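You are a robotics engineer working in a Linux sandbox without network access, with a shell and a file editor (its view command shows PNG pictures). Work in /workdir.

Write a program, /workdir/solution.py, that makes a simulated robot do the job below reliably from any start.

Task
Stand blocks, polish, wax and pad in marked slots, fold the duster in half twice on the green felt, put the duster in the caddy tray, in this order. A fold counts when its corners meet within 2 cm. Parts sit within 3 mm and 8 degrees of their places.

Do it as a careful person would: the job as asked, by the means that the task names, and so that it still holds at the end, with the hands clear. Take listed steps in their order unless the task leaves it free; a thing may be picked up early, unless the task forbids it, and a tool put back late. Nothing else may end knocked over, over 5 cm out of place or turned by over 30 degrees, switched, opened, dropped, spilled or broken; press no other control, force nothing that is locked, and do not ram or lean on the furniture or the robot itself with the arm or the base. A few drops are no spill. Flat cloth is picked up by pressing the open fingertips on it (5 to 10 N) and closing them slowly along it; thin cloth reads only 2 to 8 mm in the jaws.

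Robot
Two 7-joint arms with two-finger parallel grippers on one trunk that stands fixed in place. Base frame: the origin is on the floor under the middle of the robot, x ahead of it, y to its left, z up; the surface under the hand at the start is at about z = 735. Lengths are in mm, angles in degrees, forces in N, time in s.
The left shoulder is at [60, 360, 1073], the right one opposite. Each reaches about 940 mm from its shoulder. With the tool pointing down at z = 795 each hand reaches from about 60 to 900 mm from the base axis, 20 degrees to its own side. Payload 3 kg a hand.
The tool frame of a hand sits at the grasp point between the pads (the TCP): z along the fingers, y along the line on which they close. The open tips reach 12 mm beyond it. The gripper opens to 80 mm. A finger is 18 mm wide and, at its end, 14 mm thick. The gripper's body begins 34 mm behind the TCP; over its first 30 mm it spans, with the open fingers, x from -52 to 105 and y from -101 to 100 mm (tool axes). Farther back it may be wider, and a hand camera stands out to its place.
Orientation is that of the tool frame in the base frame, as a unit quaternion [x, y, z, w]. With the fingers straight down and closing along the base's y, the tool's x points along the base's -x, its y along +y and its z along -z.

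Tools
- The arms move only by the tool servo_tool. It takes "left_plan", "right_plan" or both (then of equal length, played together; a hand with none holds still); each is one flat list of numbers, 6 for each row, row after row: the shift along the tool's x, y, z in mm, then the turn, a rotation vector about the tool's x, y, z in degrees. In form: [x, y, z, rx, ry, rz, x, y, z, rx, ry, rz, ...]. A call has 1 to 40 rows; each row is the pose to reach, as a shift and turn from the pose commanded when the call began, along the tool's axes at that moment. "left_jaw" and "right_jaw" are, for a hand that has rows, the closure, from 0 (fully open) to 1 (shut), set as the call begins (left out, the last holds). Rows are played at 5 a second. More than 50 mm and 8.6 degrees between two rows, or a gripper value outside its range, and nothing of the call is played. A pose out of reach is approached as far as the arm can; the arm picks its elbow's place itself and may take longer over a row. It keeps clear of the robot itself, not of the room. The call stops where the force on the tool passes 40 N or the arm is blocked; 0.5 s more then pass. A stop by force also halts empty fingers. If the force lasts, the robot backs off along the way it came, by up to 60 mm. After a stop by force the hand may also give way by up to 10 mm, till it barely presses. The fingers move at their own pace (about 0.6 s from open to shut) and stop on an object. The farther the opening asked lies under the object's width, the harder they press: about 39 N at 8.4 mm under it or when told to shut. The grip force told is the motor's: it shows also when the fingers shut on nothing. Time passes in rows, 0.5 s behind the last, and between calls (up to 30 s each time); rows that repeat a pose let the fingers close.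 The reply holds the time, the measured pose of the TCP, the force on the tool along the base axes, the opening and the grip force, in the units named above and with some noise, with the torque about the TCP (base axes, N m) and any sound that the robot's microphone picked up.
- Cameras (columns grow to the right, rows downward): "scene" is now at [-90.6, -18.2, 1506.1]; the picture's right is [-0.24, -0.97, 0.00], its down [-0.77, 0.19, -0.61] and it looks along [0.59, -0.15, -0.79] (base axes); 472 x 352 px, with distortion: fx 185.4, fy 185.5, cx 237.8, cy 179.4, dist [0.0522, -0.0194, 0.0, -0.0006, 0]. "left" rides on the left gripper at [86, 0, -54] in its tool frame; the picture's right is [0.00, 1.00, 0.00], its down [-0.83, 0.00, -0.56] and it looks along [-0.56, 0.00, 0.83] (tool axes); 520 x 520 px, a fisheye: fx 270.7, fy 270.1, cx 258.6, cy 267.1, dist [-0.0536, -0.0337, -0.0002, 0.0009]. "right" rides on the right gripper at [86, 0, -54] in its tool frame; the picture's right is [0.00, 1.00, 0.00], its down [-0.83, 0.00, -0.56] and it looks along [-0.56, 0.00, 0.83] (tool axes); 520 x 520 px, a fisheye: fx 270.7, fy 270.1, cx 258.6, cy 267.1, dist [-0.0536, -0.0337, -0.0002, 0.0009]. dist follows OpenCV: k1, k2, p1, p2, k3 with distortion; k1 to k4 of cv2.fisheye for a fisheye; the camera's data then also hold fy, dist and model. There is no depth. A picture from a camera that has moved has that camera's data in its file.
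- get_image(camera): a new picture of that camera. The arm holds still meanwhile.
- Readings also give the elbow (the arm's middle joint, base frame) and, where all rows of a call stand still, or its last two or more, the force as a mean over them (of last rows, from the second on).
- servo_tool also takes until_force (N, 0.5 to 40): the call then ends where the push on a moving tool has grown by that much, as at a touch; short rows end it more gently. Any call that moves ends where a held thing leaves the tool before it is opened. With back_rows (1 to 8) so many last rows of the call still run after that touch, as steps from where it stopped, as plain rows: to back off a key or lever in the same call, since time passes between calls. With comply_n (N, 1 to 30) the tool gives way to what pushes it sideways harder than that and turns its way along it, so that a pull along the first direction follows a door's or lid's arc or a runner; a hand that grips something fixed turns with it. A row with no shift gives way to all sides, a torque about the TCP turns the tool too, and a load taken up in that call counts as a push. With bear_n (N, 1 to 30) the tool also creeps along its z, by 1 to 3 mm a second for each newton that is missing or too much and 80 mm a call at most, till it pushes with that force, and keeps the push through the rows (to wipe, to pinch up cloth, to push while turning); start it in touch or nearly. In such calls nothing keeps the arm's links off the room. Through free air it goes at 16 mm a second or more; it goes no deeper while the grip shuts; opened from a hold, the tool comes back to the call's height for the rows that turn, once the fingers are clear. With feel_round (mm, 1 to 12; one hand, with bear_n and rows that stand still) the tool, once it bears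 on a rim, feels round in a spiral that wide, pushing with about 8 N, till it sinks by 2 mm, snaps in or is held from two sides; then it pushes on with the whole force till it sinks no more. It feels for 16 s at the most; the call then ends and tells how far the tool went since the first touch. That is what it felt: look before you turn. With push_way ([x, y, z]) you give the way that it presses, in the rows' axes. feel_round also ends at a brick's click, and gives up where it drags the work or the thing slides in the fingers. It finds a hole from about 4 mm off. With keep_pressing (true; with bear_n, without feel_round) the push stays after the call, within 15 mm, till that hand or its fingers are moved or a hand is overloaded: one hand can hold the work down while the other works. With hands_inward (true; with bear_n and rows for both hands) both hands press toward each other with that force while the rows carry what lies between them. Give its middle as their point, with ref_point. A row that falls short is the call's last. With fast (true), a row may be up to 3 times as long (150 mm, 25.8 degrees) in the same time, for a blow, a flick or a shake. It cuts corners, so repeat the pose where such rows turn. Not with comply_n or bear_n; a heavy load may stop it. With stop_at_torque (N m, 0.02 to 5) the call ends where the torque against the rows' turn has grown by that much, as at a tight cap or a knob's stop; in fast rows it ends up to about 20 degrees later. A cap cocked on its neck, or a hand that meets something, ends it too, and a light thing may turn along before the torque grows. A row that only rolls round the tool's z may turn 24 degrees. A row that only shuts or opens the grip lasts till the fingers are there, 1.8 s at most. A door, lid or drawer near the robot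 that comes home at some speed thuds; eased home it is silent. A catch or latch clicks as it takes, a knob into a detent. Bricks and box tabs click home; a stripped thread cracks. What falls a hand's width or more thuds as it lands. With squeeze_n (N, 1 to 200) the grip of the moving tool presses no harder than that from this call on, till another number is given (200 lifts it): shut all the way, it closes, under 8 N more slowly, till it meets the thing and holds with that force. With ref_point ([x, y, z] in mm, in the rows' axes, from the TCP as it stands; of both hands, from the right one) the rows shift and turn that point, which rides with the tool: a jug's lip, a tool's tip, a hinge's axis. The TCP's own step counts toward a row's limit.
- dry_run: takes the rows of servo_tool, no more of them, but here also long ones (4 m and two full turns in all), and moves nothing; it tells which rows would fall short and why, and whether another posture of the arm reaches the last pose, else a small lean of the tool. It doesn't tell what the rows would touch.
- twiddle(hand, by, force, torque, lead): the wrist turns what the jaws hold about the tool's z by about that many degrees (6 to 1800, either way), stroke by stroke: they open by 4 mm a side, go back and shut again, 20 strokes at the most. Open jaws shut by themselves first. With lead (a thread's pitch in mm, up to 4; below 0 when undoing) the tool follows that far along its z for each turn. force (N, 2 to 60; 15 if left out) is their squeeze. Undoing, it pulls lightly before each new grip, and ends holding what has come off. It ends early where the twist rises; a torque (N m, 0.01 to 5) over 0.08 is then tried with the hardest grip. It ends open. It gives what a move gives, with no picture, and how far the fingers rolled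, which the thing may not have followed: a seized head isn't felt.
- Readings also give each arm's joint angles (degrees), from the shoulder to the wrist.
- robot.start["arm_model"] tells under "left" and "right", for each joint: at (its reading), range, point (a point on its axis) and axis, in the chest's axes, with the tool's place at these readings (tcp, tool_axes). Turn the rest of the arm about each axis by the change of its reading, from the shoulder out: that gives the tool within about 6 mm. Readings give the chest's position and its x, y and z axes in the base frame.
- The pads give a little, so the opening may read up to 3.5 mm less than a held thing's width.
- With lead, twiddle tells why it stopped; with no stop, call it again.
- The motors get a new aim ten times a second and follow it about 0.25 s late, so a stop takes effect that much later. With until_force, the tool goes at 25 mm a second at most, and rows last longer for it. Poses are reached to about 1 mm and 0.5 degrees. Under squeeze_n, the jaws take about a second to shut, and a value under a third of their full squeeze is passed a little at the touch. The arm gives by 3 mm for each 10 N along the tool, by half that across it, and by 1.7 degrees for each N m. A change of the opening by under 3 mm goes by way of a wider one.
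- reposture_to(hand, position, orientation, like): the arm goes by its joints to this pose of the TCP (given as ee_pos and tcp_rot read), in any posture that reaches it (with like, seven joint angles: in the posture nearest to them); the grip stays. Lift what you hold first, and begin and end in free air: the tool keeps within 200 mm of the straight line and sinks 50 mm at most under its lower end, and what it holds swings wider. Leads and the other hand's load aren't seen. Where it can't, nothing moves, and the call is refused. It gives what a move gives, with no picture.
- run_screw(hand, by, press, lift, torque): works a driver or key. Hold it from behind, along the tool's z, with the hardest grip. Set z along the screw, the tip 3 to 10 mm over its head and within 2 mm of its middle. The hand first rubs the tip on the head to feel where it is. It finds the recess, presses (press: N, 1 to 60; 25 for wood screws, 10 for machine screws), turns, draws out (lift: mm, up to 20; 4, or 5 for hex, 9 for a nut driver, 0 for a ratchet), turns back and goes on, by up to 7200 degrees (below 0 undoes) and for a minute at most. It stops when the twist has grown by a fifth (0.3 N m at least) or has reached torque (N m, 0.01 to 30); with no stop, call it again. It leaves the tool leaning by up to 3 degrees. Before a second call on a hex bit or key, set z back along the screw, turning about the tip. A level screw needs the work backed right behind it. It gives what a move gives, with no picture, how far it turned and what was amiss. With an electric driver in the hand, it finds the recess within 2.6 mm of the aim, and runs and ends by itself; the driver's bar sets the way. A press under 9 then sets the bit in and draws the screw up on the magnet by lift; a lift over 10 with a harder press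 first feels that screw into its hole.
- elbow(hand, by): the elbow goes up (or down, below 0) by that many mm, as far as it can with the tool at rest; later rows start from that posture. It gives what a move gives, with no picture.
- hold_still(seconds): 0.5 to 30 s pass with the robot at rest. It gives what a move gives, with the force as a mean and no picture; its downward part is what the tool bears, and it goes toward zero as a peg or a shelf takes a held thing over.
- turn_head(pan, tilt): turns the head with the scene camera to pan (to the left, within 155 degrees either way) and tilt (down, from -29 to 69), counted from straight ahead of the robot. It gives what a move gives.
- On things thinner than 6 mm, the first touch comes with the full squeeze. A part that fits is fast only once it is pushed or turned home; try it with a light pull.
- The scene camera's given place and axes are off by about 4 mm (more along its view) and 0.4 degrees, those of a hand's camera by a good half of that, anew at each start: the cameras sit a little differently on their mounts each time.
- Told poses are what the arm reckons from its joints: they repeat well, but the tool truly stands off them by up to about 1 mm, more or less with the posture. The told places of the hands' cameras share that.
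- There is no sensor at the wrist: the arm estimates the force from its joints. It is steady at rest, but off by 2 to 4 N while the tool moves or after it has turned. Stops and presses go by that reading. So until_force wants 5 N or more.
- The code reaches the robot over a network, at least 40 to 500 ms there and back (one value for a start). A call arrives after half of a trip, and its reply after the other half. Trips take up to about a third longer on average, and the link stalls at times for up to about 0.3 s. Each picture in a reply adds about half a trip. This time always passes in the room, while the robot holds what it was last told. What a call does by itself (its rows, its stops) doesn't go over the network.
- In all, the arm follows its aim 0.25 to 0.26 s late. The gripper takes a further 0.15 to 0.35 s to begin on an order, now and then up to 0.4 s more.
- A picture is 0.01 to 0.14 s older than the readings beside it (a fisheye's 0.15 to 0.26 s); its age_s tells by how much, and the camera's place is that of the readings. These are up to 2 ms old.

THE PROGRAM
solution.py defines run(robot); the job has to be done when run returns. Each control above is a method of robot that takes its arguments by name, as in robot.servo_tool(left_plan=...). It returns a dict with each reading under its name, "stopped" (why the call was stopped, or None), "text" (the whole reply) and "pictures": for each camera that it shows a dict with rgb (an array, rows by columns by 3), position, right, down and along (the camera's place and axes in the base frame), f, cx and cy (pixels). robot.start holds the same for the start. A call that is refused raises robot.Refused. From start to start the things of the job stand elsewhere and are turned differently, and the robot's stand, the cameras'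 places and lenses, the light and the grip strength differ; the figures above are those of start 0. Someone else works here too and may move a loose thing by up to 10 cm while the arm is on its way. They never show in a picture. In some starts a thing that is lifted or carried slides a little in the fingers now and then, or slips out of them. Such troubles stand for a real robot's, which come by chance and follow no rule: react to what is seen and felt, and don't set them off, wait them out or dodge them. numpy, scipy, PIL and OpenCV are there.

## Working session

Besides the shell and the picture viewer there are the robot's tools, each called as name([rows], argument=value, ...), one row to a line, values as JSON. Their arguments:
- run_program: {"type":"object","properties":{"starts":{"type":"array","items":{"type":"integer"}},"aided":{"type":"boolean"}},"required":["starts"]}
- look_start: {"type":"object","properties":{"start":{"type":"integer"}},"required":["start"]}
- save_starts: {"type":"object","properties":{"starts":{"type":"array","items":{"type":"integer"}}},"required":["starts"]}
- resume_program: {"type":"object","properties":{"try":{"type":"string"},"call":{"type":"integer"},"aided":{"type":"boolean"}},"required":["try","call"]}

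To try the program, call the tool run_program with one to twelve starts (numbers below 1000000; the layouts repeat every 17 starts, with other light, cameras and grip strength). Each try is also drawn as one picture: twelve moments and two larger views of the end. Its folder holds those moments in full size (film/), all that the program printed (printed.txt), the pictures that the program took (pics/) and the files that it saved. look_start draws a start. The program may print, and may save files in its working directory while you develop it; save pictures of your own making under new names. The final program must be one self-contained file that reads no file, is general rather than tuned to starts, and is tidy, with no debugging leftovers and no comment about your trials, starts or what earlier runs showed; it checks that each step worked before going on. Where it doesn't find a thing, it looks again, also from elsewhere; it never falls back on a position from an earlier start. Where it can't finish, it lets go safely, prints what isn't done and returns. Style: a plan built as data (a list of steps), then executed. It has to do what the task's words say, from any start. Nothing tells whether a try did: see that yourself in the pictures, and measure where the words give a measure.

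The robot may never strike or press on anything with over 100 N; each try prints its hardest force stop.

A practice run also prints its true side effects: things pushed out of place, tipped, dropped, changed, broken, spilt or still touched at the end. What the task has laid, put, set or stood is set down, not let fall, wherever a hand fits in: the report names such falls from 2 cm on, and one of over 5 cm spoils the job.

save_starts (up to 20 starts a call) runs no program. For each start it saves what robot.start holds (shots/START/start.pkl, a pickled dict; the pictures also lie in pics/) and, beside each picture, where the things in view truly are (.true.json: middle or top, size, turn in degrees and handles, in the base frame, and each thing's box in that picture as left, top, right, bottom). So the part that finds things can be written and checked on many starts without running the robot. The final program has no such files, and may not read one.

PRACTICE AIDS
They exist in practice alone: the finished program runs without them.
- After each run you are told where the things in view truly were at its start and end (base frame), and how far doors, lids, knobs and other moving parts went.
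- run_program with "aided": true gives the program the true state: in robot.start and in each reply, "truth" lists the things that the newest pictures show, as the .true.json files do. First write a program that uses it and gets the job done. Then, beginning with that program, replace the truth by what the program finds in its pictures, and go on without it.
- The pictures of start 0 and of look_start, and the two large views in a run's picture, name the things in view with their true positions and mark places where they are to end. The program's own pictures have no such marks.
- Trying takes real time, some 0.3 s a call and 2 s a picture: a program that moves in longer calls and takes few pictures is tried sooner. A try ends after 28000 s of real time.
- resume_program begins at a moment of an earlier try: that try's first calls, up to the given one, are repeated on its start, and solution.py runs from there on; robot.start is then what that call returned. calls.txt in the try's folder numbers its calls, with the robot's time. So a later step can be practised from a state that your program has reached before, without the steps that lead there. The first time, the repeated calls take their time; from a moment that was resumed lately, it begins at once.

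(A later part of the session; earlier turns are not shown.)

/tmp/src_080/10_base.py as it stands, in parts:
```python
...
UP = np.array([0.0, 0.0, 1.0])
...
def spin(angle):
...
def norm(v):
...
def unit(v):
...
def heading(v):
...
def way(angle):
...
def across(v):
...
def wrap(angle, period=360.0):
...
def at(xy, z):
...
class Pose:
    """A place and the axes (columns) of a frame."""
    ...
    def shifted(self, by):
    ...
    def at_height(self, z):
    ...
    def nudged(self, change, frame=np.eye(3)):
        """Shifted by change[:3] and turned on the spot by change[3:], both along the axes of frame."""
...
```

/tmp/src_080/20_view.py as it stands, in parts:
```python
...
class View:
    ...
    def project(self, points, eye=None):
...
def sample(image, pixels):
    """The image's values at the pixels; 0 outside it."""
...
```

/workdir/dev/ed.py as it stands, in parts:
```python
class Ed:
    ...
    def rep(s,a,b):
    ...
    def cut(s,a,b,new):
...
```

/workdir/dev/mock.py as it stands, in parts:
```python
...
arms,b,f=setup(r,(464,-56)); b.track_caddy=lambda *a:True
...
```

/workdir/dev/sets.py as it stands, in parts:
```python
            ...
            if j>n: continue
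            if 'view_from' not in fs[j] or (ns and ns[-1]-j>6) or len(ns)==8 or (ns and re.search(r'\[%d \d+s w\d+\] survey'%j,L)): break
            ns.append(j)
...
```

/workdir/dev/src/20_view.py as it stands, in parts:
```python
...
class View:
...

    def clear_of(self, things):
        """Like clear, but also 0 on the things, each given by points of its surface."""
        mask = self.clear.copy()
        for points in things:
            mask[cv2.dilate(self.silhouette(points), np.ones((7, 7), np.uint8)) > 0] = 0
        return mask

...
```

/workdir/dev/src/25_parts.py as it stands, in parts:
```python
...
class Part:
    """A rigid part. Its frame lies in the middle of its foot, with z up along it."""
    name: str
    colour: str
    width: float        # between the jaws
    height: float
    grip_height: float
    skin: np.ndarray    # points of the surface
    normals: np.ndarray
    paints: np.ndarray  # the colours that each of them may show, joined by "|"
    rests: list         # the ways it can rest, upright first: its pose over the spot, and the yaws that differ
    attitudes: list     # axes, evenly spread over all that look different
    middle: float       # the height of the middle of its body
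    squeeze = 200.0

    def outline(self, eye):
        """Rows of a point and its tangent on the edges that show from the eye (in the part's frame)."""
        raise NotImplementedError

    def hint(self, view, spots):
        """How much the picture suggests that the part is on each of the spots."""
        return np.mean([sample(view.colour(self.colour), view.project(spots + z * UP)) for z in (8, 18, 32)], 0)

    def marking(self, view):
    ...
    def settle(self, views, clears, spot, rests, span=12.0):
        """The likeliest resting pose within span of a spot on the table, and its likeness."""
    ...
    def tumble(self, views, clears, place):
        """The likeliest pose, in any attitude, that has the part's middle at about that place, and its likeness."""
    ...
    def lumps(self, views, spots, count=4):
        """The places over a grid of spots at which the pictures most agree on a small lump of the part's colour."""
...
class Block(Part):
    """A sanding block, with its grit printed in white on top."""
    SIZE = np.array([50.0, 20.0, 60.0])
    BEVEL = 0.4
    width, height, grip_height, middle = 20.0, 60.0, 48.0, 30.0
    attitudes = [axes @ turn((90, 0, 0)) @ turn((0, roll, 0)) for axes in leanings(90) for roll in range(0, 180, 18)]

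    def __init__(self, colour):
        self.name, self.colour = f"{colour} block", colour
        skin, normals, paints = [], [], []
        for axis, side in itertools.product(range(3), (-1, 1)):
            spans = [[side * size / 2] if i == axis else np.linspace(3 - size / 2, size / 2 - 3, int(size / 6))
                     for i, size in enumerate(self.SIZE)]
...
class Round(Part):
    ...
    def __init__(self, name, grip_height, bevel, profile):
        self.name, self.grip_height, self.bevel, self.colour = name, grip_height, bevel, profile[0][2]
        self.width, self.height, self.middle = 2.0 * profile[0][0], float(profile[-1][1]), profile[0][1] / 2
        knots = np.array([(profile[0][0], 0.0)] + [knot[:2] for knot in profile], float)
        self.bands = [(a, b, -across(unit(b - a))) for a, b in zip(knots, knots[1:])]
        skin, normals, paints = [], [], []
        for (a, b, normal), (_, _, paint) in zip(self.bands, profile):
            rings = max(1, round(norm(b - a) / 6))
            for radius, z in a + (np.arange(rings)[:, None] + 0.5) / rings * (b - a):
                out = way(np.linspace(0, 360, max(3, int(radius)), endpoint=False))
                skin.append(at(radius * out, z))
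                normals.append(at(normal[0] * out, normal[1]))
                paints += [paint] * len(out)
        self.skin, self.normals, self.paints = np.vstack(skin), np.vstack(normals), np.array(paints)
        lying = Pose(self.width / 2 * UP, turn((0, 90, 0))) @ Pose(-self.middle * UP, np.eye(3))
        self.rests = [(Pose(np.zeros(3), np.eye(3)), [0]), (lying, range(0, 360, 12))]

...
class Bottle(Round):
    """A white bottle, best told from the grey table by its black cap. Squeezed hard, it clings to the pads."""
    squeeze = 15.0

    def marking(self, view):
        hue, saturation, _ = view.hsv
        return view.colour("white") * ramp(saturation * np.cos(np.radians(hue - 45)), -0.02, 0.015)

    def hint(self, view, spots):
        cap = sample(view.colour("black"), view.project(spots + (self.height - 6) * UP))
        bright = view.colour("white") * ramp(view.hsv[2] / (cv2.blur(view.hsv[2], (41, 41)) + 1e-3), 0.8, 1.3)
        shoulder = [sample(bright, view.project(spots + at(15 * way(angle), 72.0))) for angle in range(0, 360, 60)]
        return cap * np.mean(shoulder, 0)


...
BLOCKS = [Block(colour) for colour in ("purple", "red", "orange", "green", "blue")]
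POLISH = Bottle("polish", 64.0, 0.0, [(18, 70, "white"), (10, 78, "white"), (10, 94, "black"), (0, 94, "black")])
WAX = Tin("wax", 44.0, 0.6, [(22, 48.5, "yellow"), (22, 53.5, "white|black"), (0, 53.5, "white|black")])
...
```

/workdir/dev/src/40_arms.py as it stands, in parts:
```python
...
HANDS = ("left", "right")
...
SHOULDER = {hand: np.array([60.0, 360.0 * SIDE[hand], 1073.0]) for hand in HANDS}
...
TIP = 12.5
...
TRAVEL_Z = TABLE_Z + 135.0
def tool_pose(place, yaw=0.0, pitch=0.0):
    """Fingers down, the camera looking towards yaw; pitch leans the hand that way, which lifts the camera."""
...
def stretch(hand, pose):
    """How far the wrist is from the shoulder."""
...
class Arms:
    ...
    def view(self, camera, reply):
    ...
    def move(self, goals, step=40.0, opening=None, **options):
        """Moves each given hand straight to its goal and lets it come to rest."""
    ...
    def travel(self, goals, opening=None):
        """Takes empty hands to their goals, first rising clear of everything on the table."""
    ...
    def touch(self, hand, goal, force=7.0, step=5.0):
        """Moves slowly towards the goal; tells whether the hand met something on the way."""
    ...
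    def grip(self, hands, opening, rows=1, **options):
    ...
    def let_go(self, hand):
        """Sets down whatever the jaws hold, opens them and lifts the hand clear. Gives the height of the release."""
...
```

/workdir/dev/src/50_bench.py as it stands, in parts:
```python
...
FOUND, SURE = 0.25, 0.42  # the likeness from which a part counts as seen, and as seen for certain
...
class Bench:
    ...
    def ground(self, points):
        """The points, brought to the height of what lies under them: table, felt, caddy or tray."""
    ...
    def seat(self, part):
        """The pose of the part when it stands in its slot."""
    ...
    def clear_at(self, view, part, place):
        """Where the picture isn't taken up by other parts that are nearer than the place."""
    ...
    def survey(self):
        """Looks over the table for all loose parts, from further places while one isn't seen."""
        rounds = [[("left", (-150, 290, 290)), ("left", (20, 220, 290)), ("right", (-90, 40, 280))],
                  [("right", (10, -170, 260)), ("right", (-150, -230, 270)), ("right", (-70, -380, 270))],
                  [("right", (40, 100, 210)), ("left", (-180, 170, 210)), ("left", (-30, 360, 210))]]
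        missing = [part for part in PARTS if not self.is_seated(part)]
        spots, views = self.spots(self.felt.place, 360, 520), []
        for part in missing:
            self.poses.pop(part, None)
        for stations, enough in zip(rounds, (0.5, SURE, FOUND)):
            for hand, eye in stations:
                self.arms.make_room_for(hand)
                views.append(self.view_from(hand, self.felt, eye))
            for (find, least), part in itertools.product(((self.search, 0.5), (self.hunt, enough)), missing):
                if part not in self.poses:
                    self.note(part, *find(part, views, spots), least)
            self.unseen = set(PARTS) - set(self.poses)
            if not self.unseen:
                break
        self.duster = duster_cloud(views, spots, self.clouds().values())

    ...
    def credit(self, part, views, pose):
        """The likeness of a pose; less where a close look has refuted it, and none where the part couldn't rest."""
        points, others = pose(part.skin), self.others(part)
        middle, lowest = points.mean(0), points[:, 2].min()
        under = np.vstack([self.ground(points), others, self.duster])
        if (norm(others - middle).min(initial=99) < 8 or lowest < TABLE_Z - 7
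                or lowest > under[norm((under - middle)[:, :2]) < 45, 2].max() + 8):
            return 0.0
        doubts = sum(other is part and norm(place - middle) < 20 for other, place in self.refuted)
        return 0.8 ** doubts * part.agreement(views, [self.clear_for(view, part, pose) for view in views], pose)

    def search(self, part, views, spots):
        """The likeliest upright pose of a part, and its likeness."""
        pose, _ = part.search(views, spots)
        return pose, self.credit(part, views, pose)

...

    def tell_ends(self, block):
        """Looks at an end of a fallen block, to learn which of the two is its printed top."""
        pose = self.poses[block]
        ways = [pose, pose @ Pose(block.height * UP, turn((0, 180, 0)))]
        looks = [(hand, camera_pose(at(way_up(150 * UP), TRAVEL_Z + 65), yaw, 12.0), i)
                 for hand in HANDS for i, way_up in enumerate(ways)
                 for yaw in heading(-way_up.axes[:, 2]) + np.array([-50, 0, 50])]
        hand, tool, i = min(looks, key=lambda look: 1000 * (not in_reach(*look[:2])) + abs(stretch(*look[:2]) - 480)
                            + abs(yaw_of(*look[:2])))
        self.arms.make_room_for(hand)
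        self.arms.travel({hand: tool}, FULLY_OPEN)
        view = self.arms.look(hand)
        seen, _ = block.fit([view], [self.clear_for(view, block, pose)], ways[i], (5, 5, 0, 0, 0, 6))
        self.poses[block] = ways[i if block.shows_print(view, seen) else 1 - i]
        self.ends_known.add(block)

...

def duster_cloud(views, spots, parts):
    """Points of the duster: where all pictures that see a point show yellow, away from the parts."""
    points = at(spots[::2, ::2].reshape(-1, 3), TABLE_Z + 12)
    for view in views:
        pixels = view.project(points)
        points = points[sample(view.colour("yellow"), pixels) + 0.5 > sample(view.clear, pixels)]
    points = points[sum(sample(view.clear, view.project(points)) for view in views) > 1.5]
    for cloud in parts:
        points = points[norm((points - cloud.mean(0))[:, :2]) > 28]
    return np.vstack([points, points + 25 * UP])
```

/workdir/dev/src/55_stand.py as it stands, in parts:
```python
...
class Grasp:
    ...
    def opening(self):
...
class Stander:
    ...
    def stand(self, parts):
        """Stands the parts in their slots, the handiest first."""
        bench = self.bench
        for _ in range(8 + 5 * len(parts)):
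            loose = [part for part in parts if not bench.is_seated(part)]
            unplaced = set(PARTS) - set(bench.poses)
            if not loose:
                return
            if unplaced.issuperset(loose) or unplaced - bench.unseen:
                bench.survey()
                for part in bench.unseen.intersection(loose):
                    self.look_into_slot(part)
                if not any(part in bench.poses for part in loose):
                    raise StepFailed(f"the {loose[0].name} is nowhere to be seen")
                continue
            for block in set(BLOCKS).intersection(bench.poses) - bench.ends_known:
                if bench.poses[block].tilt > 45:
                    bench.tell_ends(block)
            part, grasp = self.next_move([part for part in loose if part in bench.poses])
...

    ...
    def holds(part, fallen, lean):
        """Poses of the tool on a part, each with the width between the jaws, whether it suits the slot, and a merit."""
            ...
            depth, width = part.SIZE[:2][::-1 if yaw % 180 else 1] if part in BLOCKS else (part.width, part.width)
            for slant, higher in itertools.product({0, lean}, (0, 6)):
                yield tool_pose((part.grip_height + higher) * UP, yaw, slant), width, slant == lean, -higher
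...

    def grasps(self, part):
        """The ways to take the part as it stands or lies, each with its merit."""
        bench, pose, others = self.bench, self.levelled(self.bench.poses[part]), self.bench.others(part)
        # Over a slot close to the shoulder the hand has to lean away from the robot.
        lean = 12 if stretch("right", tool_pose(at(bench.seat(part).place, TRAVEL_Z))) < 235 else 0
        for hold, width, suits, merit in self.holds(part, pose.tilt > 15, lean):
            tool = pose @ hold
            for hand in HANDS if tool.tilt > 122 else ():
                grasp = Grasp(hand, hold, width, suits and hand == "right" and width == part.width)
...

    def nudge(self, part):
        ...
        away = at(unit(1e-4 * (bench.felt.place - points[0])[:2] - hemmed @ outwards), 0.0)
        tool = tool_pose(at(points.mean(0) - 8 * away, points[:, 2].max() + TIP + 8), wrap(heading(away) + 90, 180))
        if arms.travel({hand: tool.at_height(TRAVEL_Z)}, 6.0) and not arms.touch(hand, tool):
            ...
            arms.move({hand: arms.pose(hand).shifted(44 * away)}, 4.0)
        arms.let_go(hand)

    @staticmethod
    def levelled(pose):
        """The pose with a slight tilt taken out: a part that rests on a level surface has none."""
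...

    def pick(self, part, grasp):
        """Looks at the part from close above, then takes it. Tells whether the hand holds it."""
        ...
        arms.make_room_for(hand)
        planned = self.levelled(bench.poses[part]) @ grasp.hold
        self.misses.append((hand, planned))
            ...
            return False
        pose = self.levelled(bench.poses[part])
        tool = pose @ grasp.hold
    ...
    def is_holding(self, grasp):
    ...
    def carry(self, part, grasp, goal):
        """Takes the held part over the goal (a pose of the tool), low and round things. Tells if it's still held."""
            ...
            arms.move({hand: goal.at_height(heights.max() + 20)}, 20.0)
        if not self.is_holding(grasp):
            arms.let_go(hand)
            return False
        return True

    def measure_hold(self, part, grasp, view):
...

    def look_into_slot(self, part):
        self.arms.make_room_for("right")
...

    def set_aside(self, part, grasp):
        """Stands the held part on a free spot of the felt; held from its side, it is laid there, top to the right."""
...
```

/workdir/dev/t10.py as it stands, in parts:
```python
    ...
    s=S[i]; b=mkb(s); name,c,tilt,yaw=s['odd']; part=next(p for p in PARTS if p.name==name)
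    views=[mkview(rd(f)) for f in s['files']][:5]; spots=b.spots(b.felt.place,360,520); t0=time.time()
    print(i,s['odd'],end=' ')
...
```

```bash
cd /workdir/dev; python3 - <<'E'
from ed import Ed
e=Ed('src/50_bench.py')
e.rep('''("right", (-90, 40, 280))],
                  [("right", (10, -170, 260))''','''("right", (-90, 40, 280)),
                   ("right", (10, -170, 260))''').rep("zip(rounds, (0.5, SURE, FOUND))","zip(rounds, (SURE, FOUND))")
e.rep('''        doubts = sum(other is part and norm(place - middle) < 20 for other, place in self.refuted)
''','''        doubts = sum(other is part and norm(place - middle) < 20 for other, place in self.refuted)
        views = closest_views(views, middle)
''')
e.cut('''        """The likeliest upright pose of a part, and its likeness."""''','    def tell_ends','''        """The likeliest upright pose of a part, on the spots or in its slot, and its likeness."""
        poses = [part.search(views, spots)[0]] + [self.seat(part)] * (len(views) > 1)
        return max(((pose, self.credit(part, views, pose)) for pose in poses), key=lambda match: match[1])

    def hunt(self, part, views, spots):
        """The likeliest pose of a part that may lie or lean anywhere, and its likeness."""
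        found, promising = [(self.seat(part), self.credit(part, views, self.seat(part)))], []
        for place in part.lumps(views, spots):
            near = closest_views(views, place)
            clears = [self.clear_at(view, part, place) for view in near]
            pose, likeness = part.settle(near, clears, self.ground(place), part.rests, 16.0)
            found.append((pose, self.credit(part, near, pose)))
            promising += [(place, near, clears)] * (likeness > 0.1)
        for rise, (place, near, clears) in itertools.product((0, -14, 14), promising):
            if all(likeness < 0.5 for _, likeness in found):
                pose, _ = part.tumble(near, clears, place + rise * UP)
                witnesses = sum(view.shows(pose(part.middle * UP)) for view in near)
                found.append((pose, 0.44 * min(witnesses, 2) * self.credit(part, near, pose)))
        return max(found, key=lambda match: match[1])

''')
e.rep('''def duster_cloud(''','''def closest_views(views, place):
    return sorted(views, key=lambda view: (not view.shows(place), norm(view.eye.place - place)))[:3]


def duster_cloud(''')
Ed('src/20_view.py').rep('''    def clear_of(self''','''    def shows(self, point):
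        return bool(sample(self.clear, self.project(point)) > 0.5)

    def clear_of(self''')
e=Ed('src/25_parts.py')
e.rep('''    squeeze = 200.0
''','''    squeeze = 200.0
    cap = None          # the width and the height of a top by which the jaws may catch it as it slides
''').rep('''    squeeze = 15.0
''','''    squeeze, cap = 15.0, (20.0, 88.0)
''').rep('"polish", 64.0','"polish", 62.5')
e=Ed('src/55_stand.py')
e.rep('''                for part in bench.unseen.intersection(loose):
                    self.look_into_slot(part)
''','')
e.rep('''            arms.let_go(hand)
            if norm((arms.pose(hand).place - self.bench.seat(part).place)[:2]) < 60:
                self.look_into_slot(part)
''','''            arms.let_go(hand)
''')
e.cut('    def look_into_slot','    def set_aside','')
e.cut('            for slant, higher in','    def grasps(','''            for slant, higher in itertools.product({0, lean, -28, 28}, (0, 6)):
                yield (tool_pose((part.grip_height + higher) * UP, yaw, slant), width, slant == lean,
                       -higher - 12 * (abs(slant) > lean))
            # A fallen part is taken above its middle, so that the fingertips stay off the table.
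            for slant, merit in {-38: -3, -46: -2, 54: -5, -90: -25, 90: -25}.items() if fallen else ():
                upwards = np.sign(slant) * way(yaw)
                over = 9.0 if part in BLOCKS else 5.5
                yield tool_pose(at(over * upwards, part.grip_height - 1), yaw, slant), width, False, merit
                if abs(slant) == 90 and not part.cap:
                    shallow = tool_pose(at((depth / 2 + 1) * upwards, part.middle), yaw, slant)
                    yield shallow @ Pose(np.zeros(3), spin(90)), part.length, False, -34
                    if part in BLOCKS:
                        yield shallow, width, False, -32

''')
e.rep("for hand in HANDS if tool.tilt > 122 else ():","for hand in HANDS[tool.place[1] < -150:] if tool.tilt > 122 else ():")
e.rep("HANDS[tool.place[1] < -150:] if tool.tilt > 122 else ()","hands if tool.tilt > 122 else ()")
e.rep("        for hold, width, suits, merit in self.holds(",'        hands = HANDS if pose.place[1] > -150 else ["right"]\n        for hold, width, suits, merit in self.holds(')
e.cut("        tool = tool_pose(at(points.mean(0) - 8 * away",'    def pick(','''        tool = tool_pose(at(points.mean(0), points[:, 2].max() + TIP + 12), wrap(heading(away) + 90, 180))
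        if stretch(hand, tool) < 240:
            tool = tool.nudged(np.r_[0, 0, 0, 20 * across(unit((tool.place - SHOULDER[hand])[:2])), 0])
        if arms.travel({hand: tool.at_height(TRAVEL_Z)}, 0.4 * part.width) and not arms.touch(hand, tool):
            arms.grip([hand], None, 8, bear_n=4.0)
            arms.move({hand: arms.pose(hand).shifted(40 * away)}, 4.0, bear_n=4.0)
        arms.move({hand: arms.pose(hand).at_height(TRAVEL_Z)}, 20.0)

    @staticmethod
    def levelled(part, pose):
        """The pose with a slight tilt taken out, which a part at rest hasn't, and a round part's roll too."""
        if isinstance(part, Round) and pose.tilt > 15:
            pose = pose @ Pose(np.zeros(3), spin(heading(pose.axes[2])))
        nearest = pose.axes.T[abs(pose.axes[2]).argmax()]
        error = np.degrees(np.cross(nearest * np.sign(nearest[2]), UP))
        middle = Pose(40 * UP, np.eye(3))
        return (pose @ middle).nudged(np.r_[0, 0, 0, error]) @ middle.inverse if norm(error) < 4 else pose

''')
e.rep("self.levelled(self.bench.poses[part])","self.levelled(part, self.bench.poses[part])").rep("planned = self.levelled(bench","planned = self.levelled(part, bench").rep("pose = self.levelled(bench","pose = self.levelled(part, bench")
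e.rep('''        if not self.is_holding(grasp):
            arms.let_go(hand)
            return False
        return True
''','''        if part.cap and abs(arms.opening(hand) - part.cap[0]) < 2.0 < grasp.width - part.cap[0]:
            grasp.width, grasp.hold = part.cap[0], grasp.hold.at_height(part.cap[1])
            return self.carry(part, grasp, goal)
        if not self.is_holding(grasp):
            arms.let_go(hand)
            return False
        return True
''')
e=Ed('src/25_parts.py')
e.rep("    height: float\n","    height: float\n    length: float       # between the jaws, when it is taken by its ends\n")
e.rep("width, height, grip_height, middle = 20.0, 60.0, 48.0, 30.0","width, height, length, grip_height, middle = 20.0, 60.0, 60.0, 48.0, 30.0")
e.rep("        self.width, self.height, self.middle = 2.0 * profile[0][0], float(profile[-1][1]), profile[0][1] / 2\n","""        self.width, self.height = 2.0 * profile[0][0], float(profile[-1][1])
        self.length = max(height for radius, height, _ in profile if radius == profile[0][0])
        self.middle = self.length / 2
""")
E
./mk.sh dbg.py x_drop.py x_parts.py; python3 mock2.py; sed -i 's/len(ns)==8/len(ns)==9/' sets.py; python3 sets.py; sed -i "s/\]\]\[:5\]; spots/]][:6]; spots/" t10.py; python3 t10.py $(seq 26 80) 2>&1 | grep -v "^ \|Trace\|Index" | sed -E 's/\.0//g; s/ block//; s/  +/ /g' | uniq -f1 -w24
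```

```text
2261 lines
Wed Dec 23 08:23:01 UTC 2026
25 0.575757630631773 4 [(-18, 'G(right w20 False foot [-30.   0.  26.] up [57.3  0. ])'), (-20, 'G(right w20 False foot [30.  0. 26.] up [-57.3   0. ])')]
  recheck True
  nudged [  0.  40. 110.]
24 0.5480785511449416 45 [(17, 'G(right w36 False foot [40.4  0.  46.7] up [-41.2   0. ])'), (17, 'G(right w36 False foot [40.4 -0.  46.7] up [-41.2   0. ])')]
  recheck True
  nudged [ 8.3 37.  74.5]
22 0.7003441839484145 9 [(18, 'G(right w36 False foot [40.4  0.  46.7] up [-41.2   0. ])'), (17, 'G(right w36 False foot [33.5  0.  51.8] up [-35.3   0. ])')]
  recheck True
  nudged [  2.3  51.2 115. ]
13 0.29378179585875114 0 []
  recheck True
  nudged [ 5.6 39.6 36.4]
18 0.42258383393274657 1 [(-14, 'G(right w60 False foot [-0. 30. 11.] up [  0.  -57.3])')]
  recheck True
  nudged [  0.1 -40.  105.9]
49
26 ('purple', [405, -354, 760], 90, 89) | 0.22 [-4 -4 5] t0 | 0.58 [1 0 0] t89 3s
27 ('red', [407, -393, 799], 0, -87) | 0.23 [ 2 -12 0] t0 | 0.35 [ -3 -20 -20] t89 27s
28 ('wax', [541, -353, 768], 0, 170) | 0.52 [ 4 -4 0] t0 | 0.52 [ 4 -4 0] t0 2s
29 ('blue', [622, -384, 766], 90, -84) | 0.27 [-4 0 5] t0 | 0.57 [-2 2 0] t89 2s
30 ('polish', [530, -325, 816], 0, -176) | 0.24 [-245 236 -34] t0 | 0.69 [1 1 0] t0 3s
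31 ('purple', [300, -302, 765], 30, -89) | 0.39 [ 1 -6 0] t0 | 0.62 [0 0 0] t30 5s
32 ('purple', [370, -252, 765], 30, 90) | 0.53 [-1 0 0] t0 | 0.52 [-1 0 0] t0 2s
34 ('polish', [467, -348, 787], 90, 179) | 0.12 [-258 807 -5] t0 | 0.70 [-1 0 0] t89 2s
35 ('purple', [444, -392, 782], 54, 90) | 0.28 [-2 0 -9] t0 | 0.54 [0 0 4] t55 7s
36 ('polish', [541, -449, 787], 90, -173) | 0.18 [-259 328 -5] t0 | 0.71 [0 0 0] t89 2s
37 ('purple', [364, -340, 799], 2, -89) | 0.68 [-1 -1 0] t0 | 0.68 [-1 -1 0] t0 2s
38 ('polish', [425, -342, 816], 0, 28) | 0.16 [-270 -137 -34] t0 | 0.67 [0 0 0] t0 2s
39 ('purple', [340, -342, 782], 51, -90) | 0.30 [ 2 -1 -9] t0 | 0.52 [ 0 -1 1] t126 6s
40 ('wax', [524, -387, 763], 90, 90) | 0.10 [196 550 -1] t0 | 0.68 [-2 -1 0] t89 2s
41 ('purple', [351, -379, 799], 0, 92) | 0.69 [1 1 0] t0 | 0.69 [1 1 0] t0 2s
42 ('polish', [503, -320, 762], 81, 8) | 0.11 [-263 107 20] t0 | 0.52 [-2 4 5] t79 5s
43 ('wax', [507, -424, 763], 90, 0) | 0.13 [282 443 -1] t0 | 0.60 [1 3 0] t89 2s
44 ('wax', [493, -417, 763], 90, -1) | 0.13 [298 436 -1] t0 | 0.61 [-1 0 0] t89 2s
45 ('wax', [490, -410, 763], 90, -1) | 0.14 [300 431 -1] t0 | 0.54 [0 2 0] t89 2s
46 ('blue', [513, -335, 799], 0, 125) | 0.62 [ 15 -47 -28] t0 | 0.66 [-1 -5 0] t0 2s
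47 ('red', [553, -217, 762], 90, -42) | 0.39 [ 7 -6 5] t0 | 0.64 [ 3 -7 0] t89 2s
48 ('polish', [471, -341, 787], 90, -4) | 0.14 [-265 -83 -5] t0 | 0.66 [ 0 -1 0] t89 2s
```

```bash
cd /workdir; wc -l dev/src/*.py; ls dev
```

```text
   114 dev/src/10_base.py
   236 dev/src/20_view.py
   260 dev/src/25_parts.py
   105 dev/src/30_caddy.py
   220 dev/src/40_arms.py
   284 dev/src/50_bench.py
   320 dev/src/55_stand.py
   171 dev/src/60_outline.py
   124 dev/src/62_cloth_hands.py
   255 dev/src/65_duster.py
    44 dev/src/90_plan.py
  2133 total
base0.py
cl.py
crop.py
data.py
dbg.py
e1.py
e2.py
e3.py
ed.py
f1.py
f2.py
f3.py
jaws.py
lg.sh
lib.py
mk.sh
mock.py
mock2.py
mont.py
sets.py
show.sh
sl.sh
sm.py
src
st.py
t1.py
t10.py
t2.py
t3.py
t4.py
t5.py
t6.py
t7.py
t8.py
t9.py
tail.py
top.py
vis.py
x_c.py
x_drop.py
x_e.py
x_e1.py
x_e2_classic.py
x_e3_ridge.py
x_e4_roll.py
x_e5_scoop.py
x_fold.py
x_parts.py
zoom.py
```

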